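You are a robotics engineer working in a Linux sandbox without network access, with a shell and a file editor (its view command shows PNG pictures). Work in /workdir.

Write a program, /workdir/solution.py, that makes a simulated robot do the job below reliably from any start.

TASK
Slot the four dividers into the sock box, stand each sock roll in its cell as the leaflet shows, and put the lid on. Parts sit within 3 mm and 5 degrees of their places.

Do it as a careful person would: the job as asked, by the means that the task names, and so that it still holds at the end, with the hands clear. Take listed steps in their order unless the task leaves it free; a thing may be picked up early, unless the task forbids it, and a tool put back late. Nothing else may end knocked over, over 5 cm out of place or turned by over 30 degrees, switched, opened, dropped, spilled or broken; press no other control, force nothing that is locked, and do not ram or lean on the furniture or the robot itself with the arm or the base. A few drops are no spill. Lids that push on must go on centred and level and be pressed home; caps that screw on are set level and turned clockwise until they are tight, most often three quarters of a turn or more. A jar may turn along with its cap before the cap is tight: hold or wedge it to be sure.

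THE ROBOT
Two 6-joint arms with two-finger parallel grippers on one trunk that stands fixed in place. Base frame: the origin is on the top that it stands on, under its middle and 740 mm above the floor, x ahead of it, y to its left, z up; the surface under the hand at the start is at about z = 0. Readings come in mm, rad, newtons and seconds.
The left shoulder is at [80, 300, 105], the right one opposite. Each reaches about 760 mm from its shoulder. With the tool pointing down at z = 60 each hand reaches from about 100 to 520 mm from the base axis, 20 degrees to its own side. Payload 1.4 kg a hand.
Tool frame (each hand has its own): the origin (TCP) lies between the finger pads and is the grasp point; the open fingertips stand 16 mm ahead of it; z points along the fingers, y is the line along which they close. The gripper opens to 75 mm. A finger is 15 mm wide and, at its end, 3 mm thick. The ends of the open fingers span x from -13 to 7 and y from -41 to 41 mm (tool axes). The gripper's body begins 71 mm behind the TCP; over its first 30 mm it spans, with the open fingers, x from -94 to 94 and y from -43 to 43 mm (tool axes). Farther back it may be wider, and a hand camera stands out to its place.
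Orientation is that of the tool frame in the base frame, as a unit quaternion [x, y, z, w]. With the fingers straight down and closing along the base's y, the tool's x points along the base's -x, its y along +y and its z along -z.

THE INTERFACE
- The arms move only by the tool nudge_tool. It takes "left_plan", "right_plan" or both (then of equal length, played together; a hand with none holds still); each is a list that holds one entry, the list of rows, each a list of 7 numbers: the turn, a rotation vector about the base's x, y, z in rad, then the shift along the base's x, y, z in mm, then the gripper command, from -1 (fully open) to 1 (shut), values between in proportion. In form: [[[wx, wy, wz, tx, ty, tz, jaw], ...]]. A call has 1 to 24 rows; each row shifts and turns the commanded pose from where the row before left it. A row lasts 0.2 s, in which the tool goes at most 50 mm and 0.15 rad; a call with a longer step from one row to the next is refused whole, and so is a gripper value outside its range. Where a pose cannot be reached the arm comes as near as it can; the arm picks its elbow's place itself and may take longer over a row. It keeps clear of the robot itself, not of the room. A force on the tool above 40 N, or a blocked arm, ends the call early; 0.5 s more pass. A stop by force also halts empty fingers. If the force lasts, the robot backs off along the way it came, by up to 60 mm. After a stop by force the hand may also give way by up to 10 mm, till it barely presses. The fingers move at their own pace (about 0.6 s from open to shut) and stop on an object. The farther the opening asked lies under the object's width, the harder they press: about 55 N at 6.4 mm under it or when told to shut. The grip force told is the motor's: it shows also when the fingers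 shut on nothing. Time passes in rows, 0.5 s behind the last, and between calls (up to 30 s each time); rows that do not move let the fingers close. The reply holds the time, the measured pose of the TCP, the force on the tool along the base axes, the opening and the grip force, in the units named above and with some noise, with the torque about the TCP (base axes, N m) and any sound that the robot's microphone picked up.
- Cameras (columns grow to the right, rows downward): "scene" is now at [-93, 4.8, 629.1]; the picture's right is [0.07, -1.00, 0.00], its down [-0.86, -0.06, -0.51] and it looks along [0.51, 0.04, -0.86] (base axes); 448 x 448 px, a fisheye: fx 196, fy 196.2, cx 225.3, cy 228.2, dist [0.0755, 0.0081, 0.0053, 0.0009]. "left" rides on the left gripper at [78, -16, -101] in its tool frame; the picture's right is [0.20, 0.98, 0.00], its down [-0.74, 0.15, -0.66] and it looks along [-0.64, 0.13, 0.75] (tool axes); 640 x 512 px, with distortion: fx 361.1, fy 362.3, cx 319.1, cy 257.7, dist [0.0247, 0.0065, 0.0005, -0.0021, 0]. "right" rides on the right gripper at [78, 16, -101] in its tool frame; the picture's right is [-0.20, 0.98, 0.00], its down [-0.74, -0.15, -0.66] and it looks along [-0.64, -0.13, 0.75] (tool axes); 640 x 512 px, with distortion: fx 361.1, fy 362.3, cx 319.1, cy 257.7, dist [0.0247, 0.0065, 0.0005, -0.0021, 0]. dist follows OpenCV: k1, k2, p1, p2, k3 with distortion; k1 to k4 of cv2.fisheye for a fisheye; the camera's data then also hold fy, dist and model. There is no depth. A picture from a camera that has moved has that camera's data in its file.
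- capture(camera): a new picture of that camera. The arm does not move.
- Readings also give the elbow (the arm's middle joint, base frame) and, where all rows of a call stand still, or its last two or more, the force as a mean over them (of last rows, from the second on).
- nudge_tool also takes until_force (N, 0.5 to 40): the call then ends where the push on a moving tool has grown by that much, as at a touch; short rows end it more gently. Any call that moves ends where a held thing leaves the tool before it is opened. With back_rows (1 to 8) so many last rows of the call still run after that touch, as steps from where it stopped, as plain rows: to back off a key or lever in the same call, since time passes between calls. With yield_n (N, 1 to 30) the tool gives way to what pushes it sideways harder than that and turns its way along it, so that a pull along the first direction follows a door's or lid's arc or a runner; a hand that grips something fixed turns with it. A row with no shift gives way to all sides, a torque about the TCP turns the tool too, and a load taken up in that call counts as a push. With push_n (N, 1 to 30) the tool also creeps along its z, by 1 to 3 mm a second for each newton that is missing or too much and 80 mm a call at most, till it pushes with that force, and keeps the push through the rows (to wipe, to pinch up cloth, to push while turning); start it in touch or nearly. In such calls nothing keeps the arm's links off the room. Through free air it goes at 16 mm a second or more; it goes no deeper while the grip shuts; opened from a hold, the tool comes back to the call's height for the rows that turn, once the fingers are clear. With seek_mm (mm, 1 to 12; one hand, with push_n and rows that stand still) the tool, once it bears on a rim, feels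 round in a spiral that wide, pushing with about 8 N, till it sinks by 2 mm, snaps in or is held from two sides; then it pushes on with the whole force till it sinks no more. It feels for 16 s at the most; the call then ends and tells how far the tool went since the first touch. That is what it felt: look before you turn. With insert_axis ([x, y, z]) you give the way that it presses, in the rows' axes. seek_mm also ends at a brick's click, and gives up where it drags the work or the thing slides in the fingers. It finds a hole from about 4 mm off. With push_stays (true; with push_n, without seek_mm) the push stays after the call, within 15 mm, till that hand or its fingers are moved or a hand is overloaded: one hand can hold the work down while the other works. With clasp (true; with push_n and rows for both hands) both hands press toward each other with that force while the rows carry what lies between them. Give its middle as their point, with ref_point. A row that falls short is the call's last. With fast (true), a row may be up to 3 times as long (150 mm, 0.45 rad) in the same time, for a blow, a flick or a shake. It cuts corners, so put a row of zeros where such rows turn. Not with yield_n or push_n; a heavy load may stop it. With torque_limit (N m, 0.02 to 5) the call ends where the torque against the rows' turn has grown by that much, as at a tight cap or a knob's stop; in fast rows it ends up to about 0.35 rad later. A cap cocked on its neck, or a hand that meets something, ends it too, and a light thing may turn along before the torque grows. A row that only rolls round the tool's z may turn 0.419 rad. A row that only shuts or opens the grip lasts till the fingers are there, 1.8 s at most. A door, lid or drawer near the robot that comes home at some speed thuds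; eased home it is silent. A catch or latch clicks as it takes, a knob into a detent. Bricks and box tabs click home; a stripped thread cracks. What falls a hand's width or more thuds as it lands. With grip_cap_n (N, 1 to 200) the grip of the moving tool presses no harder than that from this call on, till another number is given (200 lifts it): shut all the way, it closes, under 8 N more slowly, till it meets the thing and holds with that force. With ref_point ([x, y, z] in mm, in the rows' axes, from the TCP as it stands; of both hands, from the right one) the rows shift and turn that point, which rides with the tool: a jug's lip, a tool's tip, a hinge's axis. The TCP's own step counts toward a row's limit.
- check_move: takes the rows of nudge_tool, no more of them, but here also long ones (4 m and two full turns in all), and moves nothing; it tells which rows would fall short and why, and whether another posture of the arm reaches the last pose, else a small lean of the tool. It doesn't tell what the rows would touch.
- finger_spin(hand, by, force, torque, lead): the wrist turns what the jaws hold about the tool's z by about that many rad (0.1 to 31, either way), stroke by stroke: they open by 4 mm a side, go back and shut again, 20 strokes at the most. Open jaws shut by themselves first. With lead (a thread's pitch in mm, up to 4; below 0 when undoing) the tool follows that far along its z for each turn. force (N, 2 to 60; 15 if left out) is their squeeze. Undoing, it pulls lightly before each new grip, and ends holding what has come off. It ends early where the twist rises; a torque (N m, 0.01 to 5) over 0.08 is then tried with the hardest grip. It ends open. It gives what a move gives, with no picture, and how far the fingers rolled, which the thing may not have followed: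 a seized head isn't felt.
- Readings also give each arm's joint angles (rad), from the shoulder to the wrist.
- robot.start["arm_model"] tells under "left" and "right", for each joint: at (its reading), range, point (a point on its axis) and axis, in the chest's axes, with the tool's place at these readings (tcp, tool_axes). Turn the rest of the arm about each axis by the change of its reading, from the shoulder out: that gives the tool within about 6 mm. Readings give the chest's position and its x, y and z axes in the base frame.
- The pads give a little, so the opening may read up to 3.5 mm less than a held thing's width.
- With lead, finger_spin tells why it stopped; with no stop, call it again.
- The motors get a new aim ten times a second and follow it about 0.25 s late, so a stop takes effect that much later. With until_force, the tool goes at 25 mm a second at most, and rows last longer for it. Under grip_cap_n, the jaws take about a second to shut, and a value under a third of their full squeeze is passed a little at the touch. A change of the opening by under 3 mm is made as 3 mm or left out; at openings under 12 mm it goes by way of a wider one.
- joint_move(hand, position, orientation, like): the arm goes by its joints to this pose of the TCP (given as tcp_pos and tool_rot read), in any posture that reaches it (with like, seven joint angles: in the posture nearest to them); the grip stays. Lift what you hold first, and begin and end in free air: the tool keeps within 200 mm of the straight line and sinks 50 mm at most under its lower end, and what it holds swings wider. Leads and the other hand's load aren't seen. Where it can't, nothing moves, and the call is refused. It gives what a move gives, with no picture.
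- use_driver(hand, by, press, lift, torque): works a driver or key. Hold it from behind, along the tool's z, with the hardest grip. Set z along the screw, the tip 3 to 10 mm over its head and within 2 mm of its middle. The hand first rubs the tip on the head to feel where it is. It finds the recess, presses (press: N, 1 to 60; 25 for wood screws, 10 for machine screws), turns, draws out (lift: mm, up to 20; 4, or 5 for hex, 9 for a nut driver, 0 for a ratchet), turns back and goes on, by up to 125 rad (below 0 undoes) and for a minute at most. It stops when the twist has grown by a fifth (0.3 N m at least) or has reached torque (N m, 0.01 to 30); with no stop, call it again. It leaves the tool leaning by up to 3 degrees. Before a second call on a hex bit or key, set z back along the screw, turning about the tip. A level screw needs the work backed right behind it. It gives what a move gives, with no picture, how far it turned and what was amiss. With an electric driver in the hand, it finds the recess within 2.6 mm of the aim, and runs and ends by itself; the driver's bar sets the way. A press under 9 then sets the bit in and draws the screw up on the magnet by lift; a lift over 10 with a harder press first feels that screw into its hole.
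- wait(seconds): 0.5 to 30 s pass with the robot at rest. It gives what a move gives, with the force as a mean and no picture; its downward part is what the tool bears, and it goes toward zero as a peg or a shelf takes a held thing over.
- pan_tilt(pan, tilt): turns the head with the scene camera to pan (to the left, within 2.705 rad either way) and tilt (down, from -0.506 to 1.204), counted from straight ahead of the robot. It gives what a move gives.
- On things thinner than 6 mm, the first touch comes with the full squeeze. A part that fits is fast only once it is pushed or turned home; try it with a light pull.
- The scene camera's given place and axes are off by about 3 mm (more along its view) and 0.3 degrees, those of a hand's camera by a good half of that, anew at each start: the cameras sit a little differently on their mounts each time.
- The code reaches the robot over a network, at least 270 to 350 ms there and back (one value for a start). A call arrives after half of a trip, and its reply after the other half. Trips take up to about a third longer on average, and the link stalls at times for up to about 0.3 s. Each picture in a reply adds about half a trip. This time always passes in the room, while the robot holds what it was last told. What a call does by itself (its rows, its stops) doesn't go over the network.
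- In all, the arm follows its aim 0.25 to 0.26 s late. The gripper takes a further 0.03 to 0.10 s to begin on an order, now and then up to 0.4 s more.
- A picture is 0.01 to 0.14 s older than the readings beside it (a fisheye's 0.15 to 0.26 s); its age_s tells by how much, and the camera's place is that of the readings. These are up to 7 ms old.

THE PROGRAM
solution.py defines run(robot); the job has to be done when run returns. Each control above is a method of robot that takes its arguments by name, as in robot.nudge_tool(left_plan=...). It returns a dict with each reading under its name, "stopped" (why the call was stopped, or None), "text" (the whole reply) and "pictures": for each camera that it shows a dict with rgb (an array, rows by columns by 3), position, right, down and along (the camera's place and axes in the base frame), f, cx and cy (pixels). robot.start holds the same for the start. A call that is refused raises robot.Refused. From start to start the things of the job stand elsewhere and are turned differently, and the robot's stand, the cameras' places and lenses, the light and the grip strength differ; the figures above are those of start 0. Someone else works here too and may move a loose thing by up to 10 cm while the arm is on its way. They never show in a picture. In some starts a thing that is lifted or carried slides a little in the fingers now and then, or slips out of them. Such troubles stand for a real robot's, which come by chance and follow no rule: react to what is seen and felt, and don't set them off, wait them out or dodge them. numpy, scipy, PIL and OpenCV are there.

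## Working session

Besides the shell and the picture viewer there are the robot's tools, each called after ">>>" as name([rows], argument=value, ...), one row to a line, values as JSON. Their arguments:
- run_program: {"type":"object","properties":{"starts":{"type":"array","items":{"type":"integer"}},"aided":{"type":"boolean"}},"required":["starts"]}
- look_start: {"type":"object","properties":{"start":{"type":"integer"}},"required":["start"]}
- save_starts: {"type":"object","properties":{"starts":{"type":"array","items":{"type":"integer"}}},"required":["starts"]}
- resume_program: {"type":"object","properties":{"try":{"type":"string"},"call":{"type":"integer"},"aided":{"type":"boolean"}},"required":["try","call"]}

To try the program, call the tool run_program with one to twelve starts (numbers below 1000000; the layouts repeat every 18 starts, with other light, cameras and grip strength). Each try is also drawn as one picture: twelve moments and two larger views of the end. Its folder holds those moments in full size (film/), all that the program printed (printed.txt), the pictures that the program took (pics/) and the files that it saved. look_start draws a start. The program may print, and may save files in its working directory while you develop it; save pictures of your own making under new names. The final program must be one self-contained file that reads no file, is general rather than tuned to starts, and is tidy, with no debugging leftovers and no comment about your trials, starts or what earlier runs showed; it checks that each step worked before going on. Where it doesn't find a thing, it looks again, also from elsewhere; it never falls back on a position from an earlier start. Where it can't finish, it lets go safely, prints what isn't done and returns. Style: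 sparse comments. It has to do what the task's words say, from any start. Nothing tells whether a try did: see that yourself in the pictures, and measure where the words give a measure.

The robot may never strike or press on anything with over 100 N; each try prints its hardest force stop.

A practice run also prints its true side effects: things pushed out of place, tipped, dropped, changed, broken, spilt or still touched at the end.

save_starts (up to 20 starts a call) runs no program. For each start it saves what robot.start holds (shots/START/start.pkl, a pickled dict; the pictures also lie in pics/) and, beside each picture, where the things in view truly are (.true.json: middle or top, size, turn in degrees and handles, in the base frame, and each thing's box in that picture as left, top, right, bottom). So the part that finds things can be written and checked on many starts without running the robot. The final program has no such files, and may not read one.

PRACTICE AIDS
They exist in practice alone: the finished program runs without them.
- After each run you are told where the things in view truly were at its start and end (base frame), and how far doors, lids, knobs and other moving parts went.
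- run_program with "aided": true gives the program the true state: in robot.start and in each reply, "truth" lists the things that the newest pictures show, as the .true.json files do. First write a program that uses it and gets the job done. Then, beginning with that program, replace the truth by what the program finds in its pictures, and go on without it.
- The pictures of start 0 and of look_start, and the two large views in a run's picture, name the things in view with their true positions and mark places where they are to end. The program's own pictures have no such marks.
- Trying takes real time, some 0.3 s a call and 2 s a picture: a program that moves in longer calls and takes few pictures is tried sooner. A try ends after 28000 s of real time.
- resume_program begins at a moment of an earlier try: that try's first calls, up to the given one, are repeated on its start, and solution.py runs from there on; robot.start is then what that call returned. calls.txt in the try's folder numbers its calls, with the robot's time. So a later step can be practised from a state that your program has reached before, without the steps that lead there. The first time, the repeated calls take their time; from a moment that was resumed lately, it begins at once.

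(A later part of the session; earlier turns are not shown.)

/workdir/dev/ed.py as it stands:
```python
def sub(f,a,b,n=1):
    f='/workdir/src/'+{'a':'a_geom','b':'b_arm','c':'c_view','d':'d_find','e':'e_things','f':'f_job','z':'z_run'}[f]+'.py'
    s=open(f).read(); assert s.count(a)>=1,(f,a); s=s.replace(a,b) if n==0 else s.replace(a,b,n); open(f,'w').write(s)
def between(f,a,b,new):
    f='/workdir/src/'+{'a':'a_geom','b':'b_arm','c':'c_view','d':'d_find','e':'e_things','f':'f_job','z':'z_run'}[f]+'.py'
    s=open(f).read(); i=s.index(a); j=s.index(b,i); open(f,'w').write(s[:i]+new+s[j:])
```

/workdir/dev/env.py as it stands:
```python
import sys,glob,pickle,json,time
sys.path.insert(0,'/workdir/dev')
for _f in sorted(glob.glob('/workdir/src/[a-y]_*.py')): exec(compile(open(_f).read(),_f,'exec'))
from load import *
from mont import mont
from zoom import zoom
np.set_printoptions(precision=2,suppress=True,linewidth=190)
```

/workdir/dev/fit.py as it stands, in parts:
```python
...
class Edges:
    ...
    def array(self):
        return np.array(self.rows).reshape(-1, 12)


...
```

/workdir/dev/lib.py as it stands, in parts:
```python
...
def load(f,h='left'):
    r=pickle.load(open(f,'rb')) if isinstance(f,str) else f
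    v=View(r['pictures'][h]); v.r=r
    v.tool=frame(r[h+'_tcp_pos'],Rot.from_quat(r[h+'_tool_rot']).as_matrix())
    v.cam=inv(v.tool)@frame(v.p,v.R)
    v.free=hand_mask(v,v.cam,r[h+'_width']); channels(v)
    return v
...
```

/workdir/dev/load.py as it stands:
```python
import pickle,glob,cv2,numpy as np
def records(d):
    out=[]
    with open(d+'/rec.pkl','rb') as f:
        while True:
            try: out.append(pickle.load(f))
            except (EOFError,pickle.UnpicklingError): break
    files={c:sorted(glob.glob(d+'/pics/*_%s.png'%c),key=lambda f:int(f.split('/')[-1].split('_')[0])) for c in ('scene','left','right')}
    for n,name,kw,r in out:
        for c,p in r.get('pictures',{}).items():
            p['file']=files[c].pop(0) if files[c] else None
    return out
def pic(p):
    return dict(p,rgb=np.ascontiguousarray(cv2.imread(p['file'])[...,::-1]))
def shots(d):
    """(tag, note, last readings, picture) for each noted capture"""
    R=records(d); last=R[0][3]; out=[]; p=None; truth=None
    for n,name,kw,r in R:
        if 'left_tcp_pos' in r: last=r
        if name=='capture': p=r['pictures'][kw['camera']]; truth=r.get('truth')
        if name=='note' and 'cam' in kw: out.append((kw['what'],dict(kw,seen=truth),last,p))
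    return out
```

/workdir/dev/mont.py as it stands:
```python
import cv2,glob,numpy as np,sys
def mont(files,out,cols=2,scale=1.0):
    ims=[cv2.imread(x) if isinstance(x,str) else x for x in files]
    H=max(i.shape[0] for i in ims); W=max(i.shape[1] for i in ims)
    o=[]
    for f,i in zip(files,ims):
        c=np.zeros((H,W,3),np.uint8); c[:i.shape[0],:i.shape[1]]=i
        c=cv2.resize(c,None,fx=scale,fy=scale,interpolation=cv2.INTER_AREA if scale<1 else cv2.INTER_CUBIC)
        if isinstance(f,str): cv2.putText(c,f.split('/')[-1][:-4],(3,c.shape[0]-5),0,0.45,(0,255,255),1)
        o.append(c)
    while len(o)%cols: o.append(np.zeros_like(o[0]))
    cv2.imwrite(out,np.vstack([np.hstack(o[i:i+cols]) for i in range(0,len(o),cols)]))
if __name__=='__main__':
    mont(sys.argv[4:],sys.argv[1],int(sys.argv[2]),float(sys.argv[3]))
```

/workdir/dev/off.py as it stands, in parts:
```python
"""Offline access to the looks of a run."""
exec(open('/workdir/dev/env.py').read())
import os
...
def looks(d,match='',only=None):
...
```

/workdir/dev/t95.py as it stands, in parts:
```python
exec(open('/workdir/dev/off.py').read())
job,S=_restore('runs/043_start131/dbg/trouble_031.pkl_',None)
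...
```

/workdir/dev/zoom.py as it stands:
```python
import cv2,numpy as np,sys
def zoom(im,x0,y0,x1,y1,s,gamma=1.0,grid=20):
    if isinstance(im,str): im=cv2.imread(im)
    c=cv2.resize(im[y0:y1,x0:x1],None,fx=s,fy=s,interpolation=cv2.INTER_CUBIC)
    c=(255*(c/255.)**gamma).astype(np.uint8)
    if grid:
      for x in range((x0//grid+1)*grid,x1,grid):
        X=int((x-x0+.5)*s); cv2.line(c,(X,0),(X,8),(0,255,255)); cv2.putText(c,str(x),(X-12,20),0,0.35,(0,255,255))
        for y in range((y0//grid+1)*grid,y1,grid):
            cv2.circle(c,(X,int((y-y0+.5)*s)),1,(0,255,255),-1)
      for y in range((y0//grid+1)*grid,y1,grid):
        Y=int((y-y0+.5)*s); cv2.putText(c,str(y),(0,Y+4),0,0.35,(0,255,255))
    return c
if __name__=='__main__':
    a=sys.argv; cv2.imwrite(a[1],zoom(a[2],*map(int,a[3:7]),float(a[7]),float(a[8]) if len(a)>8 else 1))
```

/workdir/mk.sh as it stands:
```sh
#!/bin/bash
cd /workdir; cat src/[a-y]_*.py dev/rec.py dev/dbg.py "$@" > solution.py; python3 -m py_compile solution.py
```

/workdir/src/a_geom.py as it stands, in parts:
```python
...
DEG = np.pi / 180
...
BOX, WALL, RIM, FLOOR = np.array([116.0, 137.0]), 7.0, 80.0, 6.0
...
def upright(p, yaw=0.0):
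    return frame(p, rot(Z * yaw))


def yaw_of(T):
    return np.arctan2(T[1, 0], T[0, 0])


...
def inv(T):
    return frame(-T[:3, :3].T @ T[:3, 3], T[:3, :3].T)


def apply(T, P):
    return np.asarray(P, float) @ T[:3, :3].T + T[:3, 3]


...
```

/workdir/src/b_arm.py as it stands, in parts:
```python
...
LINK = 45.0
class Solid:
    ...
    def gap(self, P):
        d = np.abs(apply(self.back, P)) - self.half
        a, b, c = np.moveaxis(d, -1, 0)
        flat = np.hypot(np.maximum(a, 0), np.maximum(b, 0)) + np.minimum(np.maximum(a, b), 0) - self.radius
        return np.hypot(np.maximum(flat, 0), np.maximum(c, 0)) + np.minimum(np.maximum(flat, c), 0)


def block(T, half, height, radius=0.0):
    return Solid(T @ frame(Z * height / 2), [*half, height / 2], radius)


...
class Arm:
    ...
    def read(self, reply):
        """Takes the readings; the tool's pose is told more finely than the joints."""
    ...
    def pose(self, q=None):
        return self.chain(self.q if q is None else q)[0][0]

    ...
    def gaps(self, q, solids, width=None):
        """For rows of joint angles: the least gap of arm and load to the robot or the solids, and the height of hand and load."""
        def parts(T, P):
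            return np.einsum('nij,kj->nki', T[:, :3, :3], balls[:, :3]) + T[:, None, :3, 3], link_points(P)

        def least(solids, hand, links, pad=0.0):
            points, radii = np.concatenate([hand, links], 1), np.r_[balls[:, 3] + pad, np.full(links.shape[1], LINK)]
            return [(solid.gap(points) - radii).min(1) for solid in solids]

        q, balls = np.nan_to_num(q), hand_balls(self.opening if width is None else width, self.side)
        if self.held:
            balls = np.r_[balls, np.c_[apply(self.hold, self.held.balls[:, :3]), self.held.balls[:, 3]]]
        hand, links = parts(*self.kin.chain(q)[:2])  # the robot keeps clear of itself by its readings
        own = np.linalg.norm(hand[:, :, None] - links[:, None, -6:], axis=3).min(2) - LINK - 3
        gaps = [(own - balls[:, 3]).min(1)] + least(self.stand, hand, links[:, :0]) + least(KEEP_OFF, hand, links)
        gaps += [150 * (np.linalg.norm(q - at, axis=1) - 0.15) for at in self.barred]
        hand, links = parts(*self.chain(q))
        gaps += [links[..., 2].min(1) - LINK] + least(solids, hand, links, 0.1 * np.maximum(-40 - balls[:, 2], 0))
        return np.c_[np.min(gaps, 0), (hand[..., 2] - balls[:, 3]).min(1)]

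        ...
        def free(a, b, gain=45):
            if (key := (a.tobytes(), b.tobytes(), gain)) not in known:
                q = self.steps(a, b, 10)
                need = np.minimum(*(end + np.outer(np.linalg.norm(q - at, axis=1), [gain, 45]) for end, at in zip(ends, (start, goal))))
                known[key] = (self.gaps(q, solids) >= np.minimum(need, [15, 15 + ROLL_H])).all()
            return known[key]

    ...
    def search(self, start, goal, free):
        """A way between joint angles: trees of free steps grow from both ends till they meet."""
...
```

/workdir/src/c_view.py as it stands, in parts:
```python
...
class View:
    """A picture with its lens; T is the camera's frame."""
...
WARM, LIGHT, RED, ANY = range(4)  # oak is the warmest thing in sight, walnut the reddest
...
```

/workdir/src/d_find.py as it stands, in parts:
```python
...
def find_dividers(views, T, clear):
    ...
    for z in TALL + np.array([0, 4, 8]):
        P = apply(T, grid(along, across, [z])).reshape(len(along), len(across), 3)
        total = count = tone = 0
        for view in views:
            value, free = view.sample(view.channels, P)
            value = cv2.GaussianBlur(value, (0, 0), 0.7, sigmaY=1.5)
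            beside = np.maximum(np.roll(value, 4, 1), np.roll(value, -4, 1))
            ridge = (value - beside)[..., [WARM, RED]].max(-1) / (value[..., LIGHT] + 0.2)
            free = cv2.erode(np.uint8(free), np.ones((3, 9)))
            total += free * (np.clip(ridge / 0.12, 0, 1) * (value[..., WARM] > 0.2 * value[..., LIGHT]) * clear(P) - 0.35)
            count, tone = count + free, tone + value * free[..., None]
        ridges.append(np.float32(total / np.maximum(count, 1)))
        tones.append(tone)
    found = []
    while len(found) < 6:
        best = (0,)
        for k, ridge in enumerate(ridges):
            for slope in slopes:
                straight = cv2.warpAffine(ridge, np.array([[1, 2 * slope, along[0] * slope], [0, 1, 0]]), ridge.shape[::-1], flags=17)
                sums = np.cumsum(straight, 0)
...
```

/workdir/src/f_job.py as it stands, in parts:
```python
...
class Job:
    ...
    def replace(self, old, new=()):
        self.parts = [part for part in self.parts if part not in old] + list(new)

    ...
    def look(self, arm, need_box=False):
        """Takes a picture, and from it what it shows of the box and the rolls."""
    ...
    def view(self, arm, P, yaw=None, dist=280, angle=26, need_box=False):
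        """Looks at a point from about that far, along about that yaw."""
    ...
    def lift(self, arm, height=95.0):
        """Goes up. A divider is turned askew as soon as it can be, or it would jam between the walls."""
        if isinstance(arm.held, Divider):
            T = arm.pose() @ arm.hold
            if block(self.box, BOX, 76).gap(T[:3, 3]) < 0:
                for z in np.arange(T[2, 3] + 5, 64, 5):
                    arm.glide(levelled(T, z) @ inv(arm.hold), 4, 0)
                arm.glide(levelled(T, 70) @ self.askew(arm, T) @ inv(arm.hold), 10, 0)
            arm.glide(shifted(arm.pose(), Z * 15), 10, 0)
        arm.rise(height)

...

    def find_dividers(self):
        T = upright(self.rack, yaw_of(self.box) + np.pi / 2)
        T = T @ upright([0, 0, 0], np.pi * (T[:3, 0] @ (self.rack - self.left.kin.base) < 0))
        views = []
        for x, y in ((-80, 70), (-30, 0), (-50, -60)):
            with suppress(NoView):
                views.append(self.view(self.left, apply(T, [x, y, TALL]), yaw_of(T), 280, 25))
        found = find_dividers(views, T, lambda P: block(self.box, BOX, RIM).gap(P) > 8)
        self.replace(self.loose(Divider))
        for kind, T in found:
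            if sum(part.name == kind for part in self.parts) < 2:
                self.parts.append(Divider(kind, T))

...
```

View /tmp/m.png

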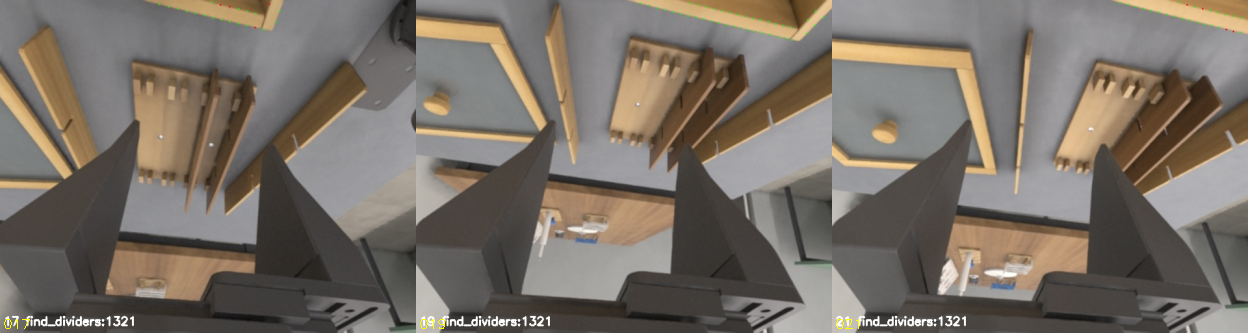

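```bash
cd /workdir && cat > dev/t96.py <<'E'
exec(open('/workdir/dev/off.py').read())
out=[]
for d in sorted(glob.glob('runs/03[4-7]_*')+glob.glob('runs/04[1-3]_*')):
    if not os.path.exists(d+'/dbg'): continue
    L=[]
    for x in looks(d,'find_dividers'):
        if L and x[0]>L[-1][0]+5: break
        L.append(x)
    if not L: continue
    V=[]
    for n,tag,job,arm in L:
        for p in job.parts: p.__dict__.setdefault('fallen',None)
        V.append(job.look(arm))
    truth={}
    for n,tag,j,a in L:
        for t in j.truth or []:
            if 'divider' in t['name']: truth[tuple(t['centre'])]=t
    T=upright(job.rack,yaw_of(job.box)+np.pi/2); T=T@upright([0,0,0],np.pi*(T[:3,0]@(job.rack-job.left.kin.base)<0))
    for v in V:
        for k in ('rolls','rgb','tone','light','wood','bare'): v.__dict__.pop(k,None)
    pickle.dump((d,T,job.box,[v.__dict__ for v in V],list(truth.values())),open('/tmp/fd_%s.pkl'%d[5:].replace('start',''),'wb'))
E
rm -f /tmp/land.pkl; time python3 dev/t96.py; ls /tmp/fd_* | wc -l; du -ch /tmp/fd_* | tail -1
cat > dev/t97.py <<'E'
exec(open('/workdir/dev/env.py').read())
def mkv(d):
    v=View.__new__(View); v.__dict__.update(d); return v
files=sorted(glob.glob('/tmp/fd_*.pkl'))[int(sys.argv[1])::2]
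for f in files:
    d,T,box,V,truth=pickle.load(open(f,'rb')); V=[mkv(v) for v in V]
    found=find_dividers(V,T,lambda P: block(box,BOX,RIM).gap(P)>8)
    s=''
    for t in truth:
        D=upright(t['centre'],t['yaw']*DEG); c=[(abs(apply(inv(D),F[:3,3])[1]),apply(inv(D),F[:3,3])[0],k) for k,F in found]
        a,b,k=min(c); eye=min(abs(apply(inv(D),v.T[:3,3])[1]) for v in V)
        s+=' | %s %4d y%4d eye%3d %3.0f %4.0f%s'%(t['name'][0],t['centre'][0],apply(inv(T),np.array(t['centre']))[1],eye,a,b,'!' if a>16 or abs(b)>22 or k!=t['name'].split()[0] else ' ')
    print(d[5:].replace('start',''),len(V),len(found),s)
E
(python3 dev/t97.py 0 > /tmp/a.txt &  python3 dev/t97.py 1 > /tmp/b.txt; wait); sort /tmp/a.txt /tmp/b.txt
```

```text
48
578M	total
034_66 3 4  | l  262 y -18 eye  8   1   -9  | s  194 y  49 eye  2   1   -9  | l  157 y  86 eye 47   2  -11  | s  228 y  15 eye 31   0  -10 
034_70 3 4  | l  532 y  31 eye 11  12    8  | s  484 y  98 eye 56  11    5  | l  613 y -37 eye 38  13    6  | s  508 y  65 eye 22  13   -0 
034_71 3 4  | l  262 y  -2 eye 26   2   -8  | s  194 y  65 eye 21   0  -12  | l  327 y -67 eye 24   2   -7  | s  228 y  31 eye 12   1   -8 
034_74 3 4  | l  329 y -64 eye  8   1   -9  | s  194 y  69 eye 26   4  -13  | l  296 y -32 eye  5   3  -15  | s  228 y  35 eye  7   3  -14 
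034_77 3 4  | l  132 y 175 eye179   6   -6  | s  194 y 114 eye 72   6   -5  | l  373 y -64 eye  5   5   -4  | s  228 y  80 eye 38   6   -4 
034_88 3 4  | l  532 y   2 eye 31   3  -14  | s  484 y  70 eye 28   3   -6  | l  613 y -65 eye 56   2   -2  | s  508 y  36 eye  5   3   -5 
036_72 3 4  | l  343 y -67 eye 20   9  -15  | s  194 y  82 eye 42   9  -11  | l  308 y -32 eye  5   9  -16  | s  228 y  48 eye  8   9  -11 
036_73 3 4  | l  324 y -55 eye 23   5   -7  | s  194 y  73 eye 76   4  -10  | l  296 y -28 eye  4   4   -8  | s  228 y  39 eye 63   5   -9 
036_75 3 4  | l  169 y  98 eye 26   7   -7  | s  194 y  73 eye  1   6   -7  | l  347 y -79 eye 22   6   -9  | s  228 y  39 eye 32   6   -6 
036_76 3 4  | l  351 y -70 eye 27   3    1  | s  194 y  85 eye 43   1   -3  | l  316 y -35 eye 15   2    0  | s  228 y  51 eye  9   2   -1 
036_78 3 4  | l  169 y 150 eye111   3   -7  | s  194 y 125 eye 86   2   -9  | l  351 y -31 eye 15   3   -8  | s  228 y  91 eye 52   4   -7 
036_79 3 4  | l  262 y  13 eye 25   4   -4  | s  194 y  81 eye 42   5    1  | l  309 y -32 eye  5   3   -6  | s  228 y  47 eye  8   4    2 
036_80 3 4  | l  338 y -49 eye 12   3  -12  | s  194 y  93 eye 52   3   -8  | l  296 y  -8 eye 23   3   -3  | s  228 y  59 eye 18   5  -14 
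036_81 3 4  | l  157 y 123 eye 53   2    4  | s  194 y  86 eye 45   2    4  | l  296 y -15 eye 12   1   -1  | s  228 y  52 eye 11   3    6 
036_82 3 4  | l  330 y -45 eye 14   2   -1  | s  194 y  89 eye 48   2   -0  | l  296 y -12 eye 16   3   -0  | s  228 y  55 eye 14   1   -4 
036_83 3 4  | l  346 y -61 eye  4   3   -1  | s  194 y  90 eye 45   3   -1  | l  296 y -11 eye 15   3    1  | s  228 y  56 eye 11   3    2 
036_84 2 4  | l  262 y -58 eye 28   1  -19  | s  194 y   9 eye 36   3  -18  | l  157 y  46 eye 79   3  -13  | s  228 y -24 eye  2   2  -16 
036_85 3 4  | l  138 y 125 eye 99   0    1  | s  194 y  69 eye 26   3   -6  | l  334 y -69 eye 10   1    1  | s  228 y  35 eye  7   2   -5 
037_100 3 4  | l  330 y -46 eye 13   4   -1  | s  194 y  89 eye 49   5   -1  | l  296 y -12 eye 16   3   -7  | s  228 y  55 eye 15   5   -1 
037_101 3 4  | l  346 y -57 eye  0   4   -7  | s  194 y  94 eye 49   4   -6  | l  296 y  -7 eye 18   4   -4  | s  228 y  60 eye 15   4   -5 
037_103 3 4  | l  138 y 126 eye102   1    3  | s  194 y  70 eye 29   3   -2  | l  334 y -70 eye  7   2    0  | s  228 y  36 eye  4   3   -2 
037_106 3 4  | l  532 y   0 eye 27   2    2  | s  484 y  67 eye 26   0   -7  | l  613 y -68 eye 59   0   -0  | s  508 y  33 eye  7   0   -5 
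037_108 3 4  | l  343 y -67 eye 18   1  -12  | s  194 y  81 eye 40   3  -15  | l  308 y -32 eye  4   1  -19  | s  228 y  47 eye  6   2  -13 
037_86 3 4  | l  262 y  25 eye 20   1    4  | s  194 y  93 eye 47   2    6  | l  304 y -16 eye  8   0   -4  | s  228 y  59 eye 13   1    4 
037_87 3 4  | l  157 y 107 eye 75   1    5  | s  194 y  70 eye 93   1    5  | l  336 y -72 eye 14   1    5  | s  228 y  36 eye 59   1    5 
037_89 3 4  | l  262 y  -5 eye 21   1   -8  | s  194 y  62 eye 23   0   -7  | l  327 y -70 eye 21   0   -4  | s  228 y  28 eye 10   0   -6 
037_92 3 4  | l  329 y -64 eye  8   1  -10  | s  194 y  69 eye 27   1  -15  | l  296 y -32 eye  4   0  -20  | s  228 y  35 eye  6   0  -14 
037_93 3 4  | l  169 y  90 eye 42   7   -3  | s  194 y  66 eye 17   7   -4  | l  347 y -87 eye 26   7   -4  | s  228 y  32 eye 16   7   -4 
037_95 3 3  | l  132 y 180 eye176  56  -38! | s  194 y 118 eye 69   1  -14  | l  373 y -60 eye  7   8   -1  | s  228 y  84 eye 35   3   -6 
037_96 3 4  | l  169 y 151 eye111   6   -5  | s  194 y 126 eye 86   6   -6  | l  351 y -30 eye 16   6   -7  | s  228 y  92 eye 52   6   -6 
041_118 3 4  | l  330 y -46 eye 14   7    1  | s  194 y  89 eye 46   6    5  | l  296 y -12 eye 17   6    5  | s  228 y  55 eye 12   6    5 
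041_119 3 4  | l  346 y -58 eye  1   9  -14  | s  194 y  93 eye 51   8  -13  | l  296 y  -8 eye 20   7  -17  | s  228 y  59 eye 17   8  -13 
041_120 3 4  | l  262 y -17 eye  6   3  -16  | s  194 y  50 eye  1   2  -15  | l  157 y  87 eye 46   2  -14  | s  228 y  16 eye 32   2  -15 
041_121 3 4  | l  138 y 165 eye144   4   -4  | s  194 y 110 eye 68   3   -5  | l  334 y -29 eye 25   5   -6  | s  228 y  76 eye 34   4   -3 
041_122 3 4  | l  262 y   5 eye 35   3   -8  | s  194 y  73 eye 27   4   -9  | l  304 y -36 eye 29   2   -4  | s  228 y  39 eye  6   3   -9 
041_123 2 4  | l  157 y 102 eye111   1   17  | s  194 y  65 eye 87   4   -3  | l  336 y -75 eye 11   2   -1  | s  228 y  31 eye 53   3   -4 
042_125 3 4  | l  262 y  -5 eye 25   1  -10  | s  194 y  61 eye 22   0  -10  | l  327 y -71 eye 21   0   -5  | s  228 y  27 eye 11   0   -8 
042_126 3 4  | l  343 y -63 eye 13  10   -7  | s  194 y  86 eye 44   9   -5  | l  308 y -27 eye  2   9   -4  | s  228 y  52 eye 10   9   -3 
042_127 3 4  | l  324 y -52 eye 26   3    1  | s  194 y  77 eye 73   3   -2  | l  296 y -24 eye  1   3   -1  | s  228 y  43 eye 66   2   -2 
042_128 3 4  | l  329 y -68 eye  4   0   -1  | s  194 y  65 eye 24   1   -5  | l  296 y -36 eye  8   0  -14  | s  228 y  31 eye  9   0   -5 
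042_129 3 4  | l  169 y  98 eye 51   1   -5  | s  194 y  74 eye 26   4  -12  | l  347 y -79 eye 12   0   -1  | s  228 y  40 eye  7   2  -12 
042_130 3 4  | l  351 y -46 eye  1   2   -5  | s  194 y 110 eye 67   2   -6  | l  316 y -11 eye  8   3   -3  | s  228 y  76 eye 33   1   -9 
043_131 3 4  | l  132 y 160 eye157   8   84! | s  194 y  97 eye 52  11  -12  | l  373 y -81 eye  9   8   -7  | s  228 y  63 eye 18  10  -11 
043_132 3 4  | l  169 y 155 eye113   5   -9  | s  194 y 130 eye 88   4  -12  | l  351 y -27 eye 18   3  -11  | s  228 y  96 eye 54   5  -11 
043_133 3 4  | l  262 y   9 eye 29   2  -10  | s  194 y  77 eye 38   1  -12  | l  309 y -37 eye  9   2  -13  | s  228 y  43 eye  4   1  -10 
043_134 3 4  | l  338 y -38 eye 25   0   -4  | s  194 y 105 eye 63   0   -1  | l  296 y   3 eye 33   2   -6  | s  228 y  71 eye 29   0    1 
043_135 3 5  | l  157 y 163 eye 93   0    0  | s  194 y 126 eye 86   0    1  | l  296 y  24 eye 15   2   -3  | s  228 y  92 eye 52   1    4 
043_136 3 4  | l  330 y -38 eye 21   6   -8  | s  194 y  97 eye 56   6   -5  | l  296 y  -4 eye 25   4  -12  | s  228 y  63 eye 22   6   -5 
real	0m30.525s
user	0m42.487s
sys	0m2.509s
```

```bash
cd /workdir && python3 - <<'E'
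import sys; sys.path.insert(0,'dev')
from ed import *
sub('d',"""            free = cv2.erode(np.uint8(free), np.ones((3, 9)))
            total += free * (np.clip(ridge / 0.12, 0, 1) * (value[..., WARM] > 0.2 * value[..., LIGHT]) * clear(P) - 0.35)
            count, tone = count + free, tone + value * free[..., None]
        ridges.append(np.float32(total / np.maximum(count, 1)))""","""            weight = cv2.erode(np.uint8(free), np.ones((3, 9))) / (1 + ((across - (inv(T) @ view.T)[1, 3]) / 90) ** 2)
            total += weight * (np.clip(ridge / 0.12, 0, 1) * (value[..., WARM] > 0.2 * value[..., LIGHT]) * clear(P) - 0.35)
            count, tone = count + weight, tone + value * weight[..., None]
        ridges.append(np.float32(total / np.maximum(count, 0.3)))""")
sub('f',"for x, y in ((-80, 70), (-30, 0), (-50, -60)):","for x, y in ((0, 150), (-80, 70), (-30, 0), (-50, -60)):")
sub('b',"gaps += [links[..., 2].min(1) - LINK] + least(solids, hand, links, 0.1 * np.maximum(-40 - balls[:, 2], 0))","gaps += [links[..., 2].min(1) - LINK] + least(solids, hand, links[:, :-1], 0.1 * np.maximum(-40 - balls[:, 2], 0))")
E
(python3 dev/t97.py 0 > /tmp/a2.txt &  python3 dev/t97.py 1 > /tmp/b2.txt; wait); sort /tmp/a2.txt /tmp/b2.txt | awk '$3!=4 || /!/'; python3 - <<'E'
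import re,numpy as np
for f in (('a','b'),('a2','b2')):
    v=[]
    for x in f:
        for l in open('/tmp/%s.txt'%x):
            for p in l.split('|')[1:]:
                m=re.search(r'eye *(\d+) +(\d+) +(-?\d+)',p); v.append([int(k) for k in m.groups()])
    v=np.array(v); print(np.percentile(np.abs(v[:,1:]),[50,90,98],axis=0).T)
E
```

```text
037_95 3 3  | l  132 y 180 eye176  56  -38! | s  194 y 118 eye 69   1  -13  | l  373 y -60 eye  7   8    1  | s  228 y  84 eye 35   3   -9 
043_131 3 4  | l  132 y 160 eye157   8   90! | s  194 y  97 eye 52  11  -13  | l  373 y -81 eye  9   8   -5  | s  228 y  63 eye 18  10  -11 
043_135 3 5  | l  157 y 163 eye 93   0    0  | s  194 y 126 eye 86   1    1  | l  296 y  24 eye 15   1    1  | s  228 y  92 eye 52   1    4 
[[ 3.    8.   11.18]
 [ 6.   14.   19.  ]]
[[ 3.    8.   11.18]
 [ 6.   13.   19.  ]]
```

```bash
cd /workdir && cp old/src_042/d_find.py src/d_find.py && python3 - <<'E'
import sys; sys.path.insert(0,'dev')
from ed import *
sub('f',"""        if isinstance(arm.held, Divider):
            T = arm.pose() @ arm.hold
            if block(self.box, BOX, 76).gap(T[:3, 3]) < 0:
""","""        if isinstance(arm.held, Divider) and (T := arm.pose() @ arm.hold)[2, 3] < 76:
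            if block(self.box, BOX, RIM).gap(T[:3, 3]) < 0:
""")
E
echo "{}" > dev/opt.txt && ./mk.sh dev/r1.py && cat dev/fakeall.sh | head -20 && time dev/fakeall.sh 7 2>&1 | tail -20
```

```text
#!/bin/bash
export OMP_NUM_THREADS=1 OPENBLAS_NUM_THREADS=1; cd /workdir
printf '%s\n' "$@" | xargs -P2 -I{} sh -c 'python3 dev/fake.py {} > /tmp/f{}.txt 2>&1'
for k in "$@"; do echo "$k: $(grep -c 'release.*in box' /tmp/f$k.txt) in box, $(grep -c 'on table' /tmp/f$k.txt) on table; $(grep -v FAKE /tmp/f$k.txt | grep . | tail -2 | tr '\n' ' ' | cut -c1-160)"; grep TROUBLE /tmp/fake$k/log.txt | head -4 | cut -c1-200; done
7: 14 in box, 1 on table; checked 14 calls 514 done 7 time 895 cpu 46 
real	0m45.704s
user	0m45.227s
sys	0m1.527s
```

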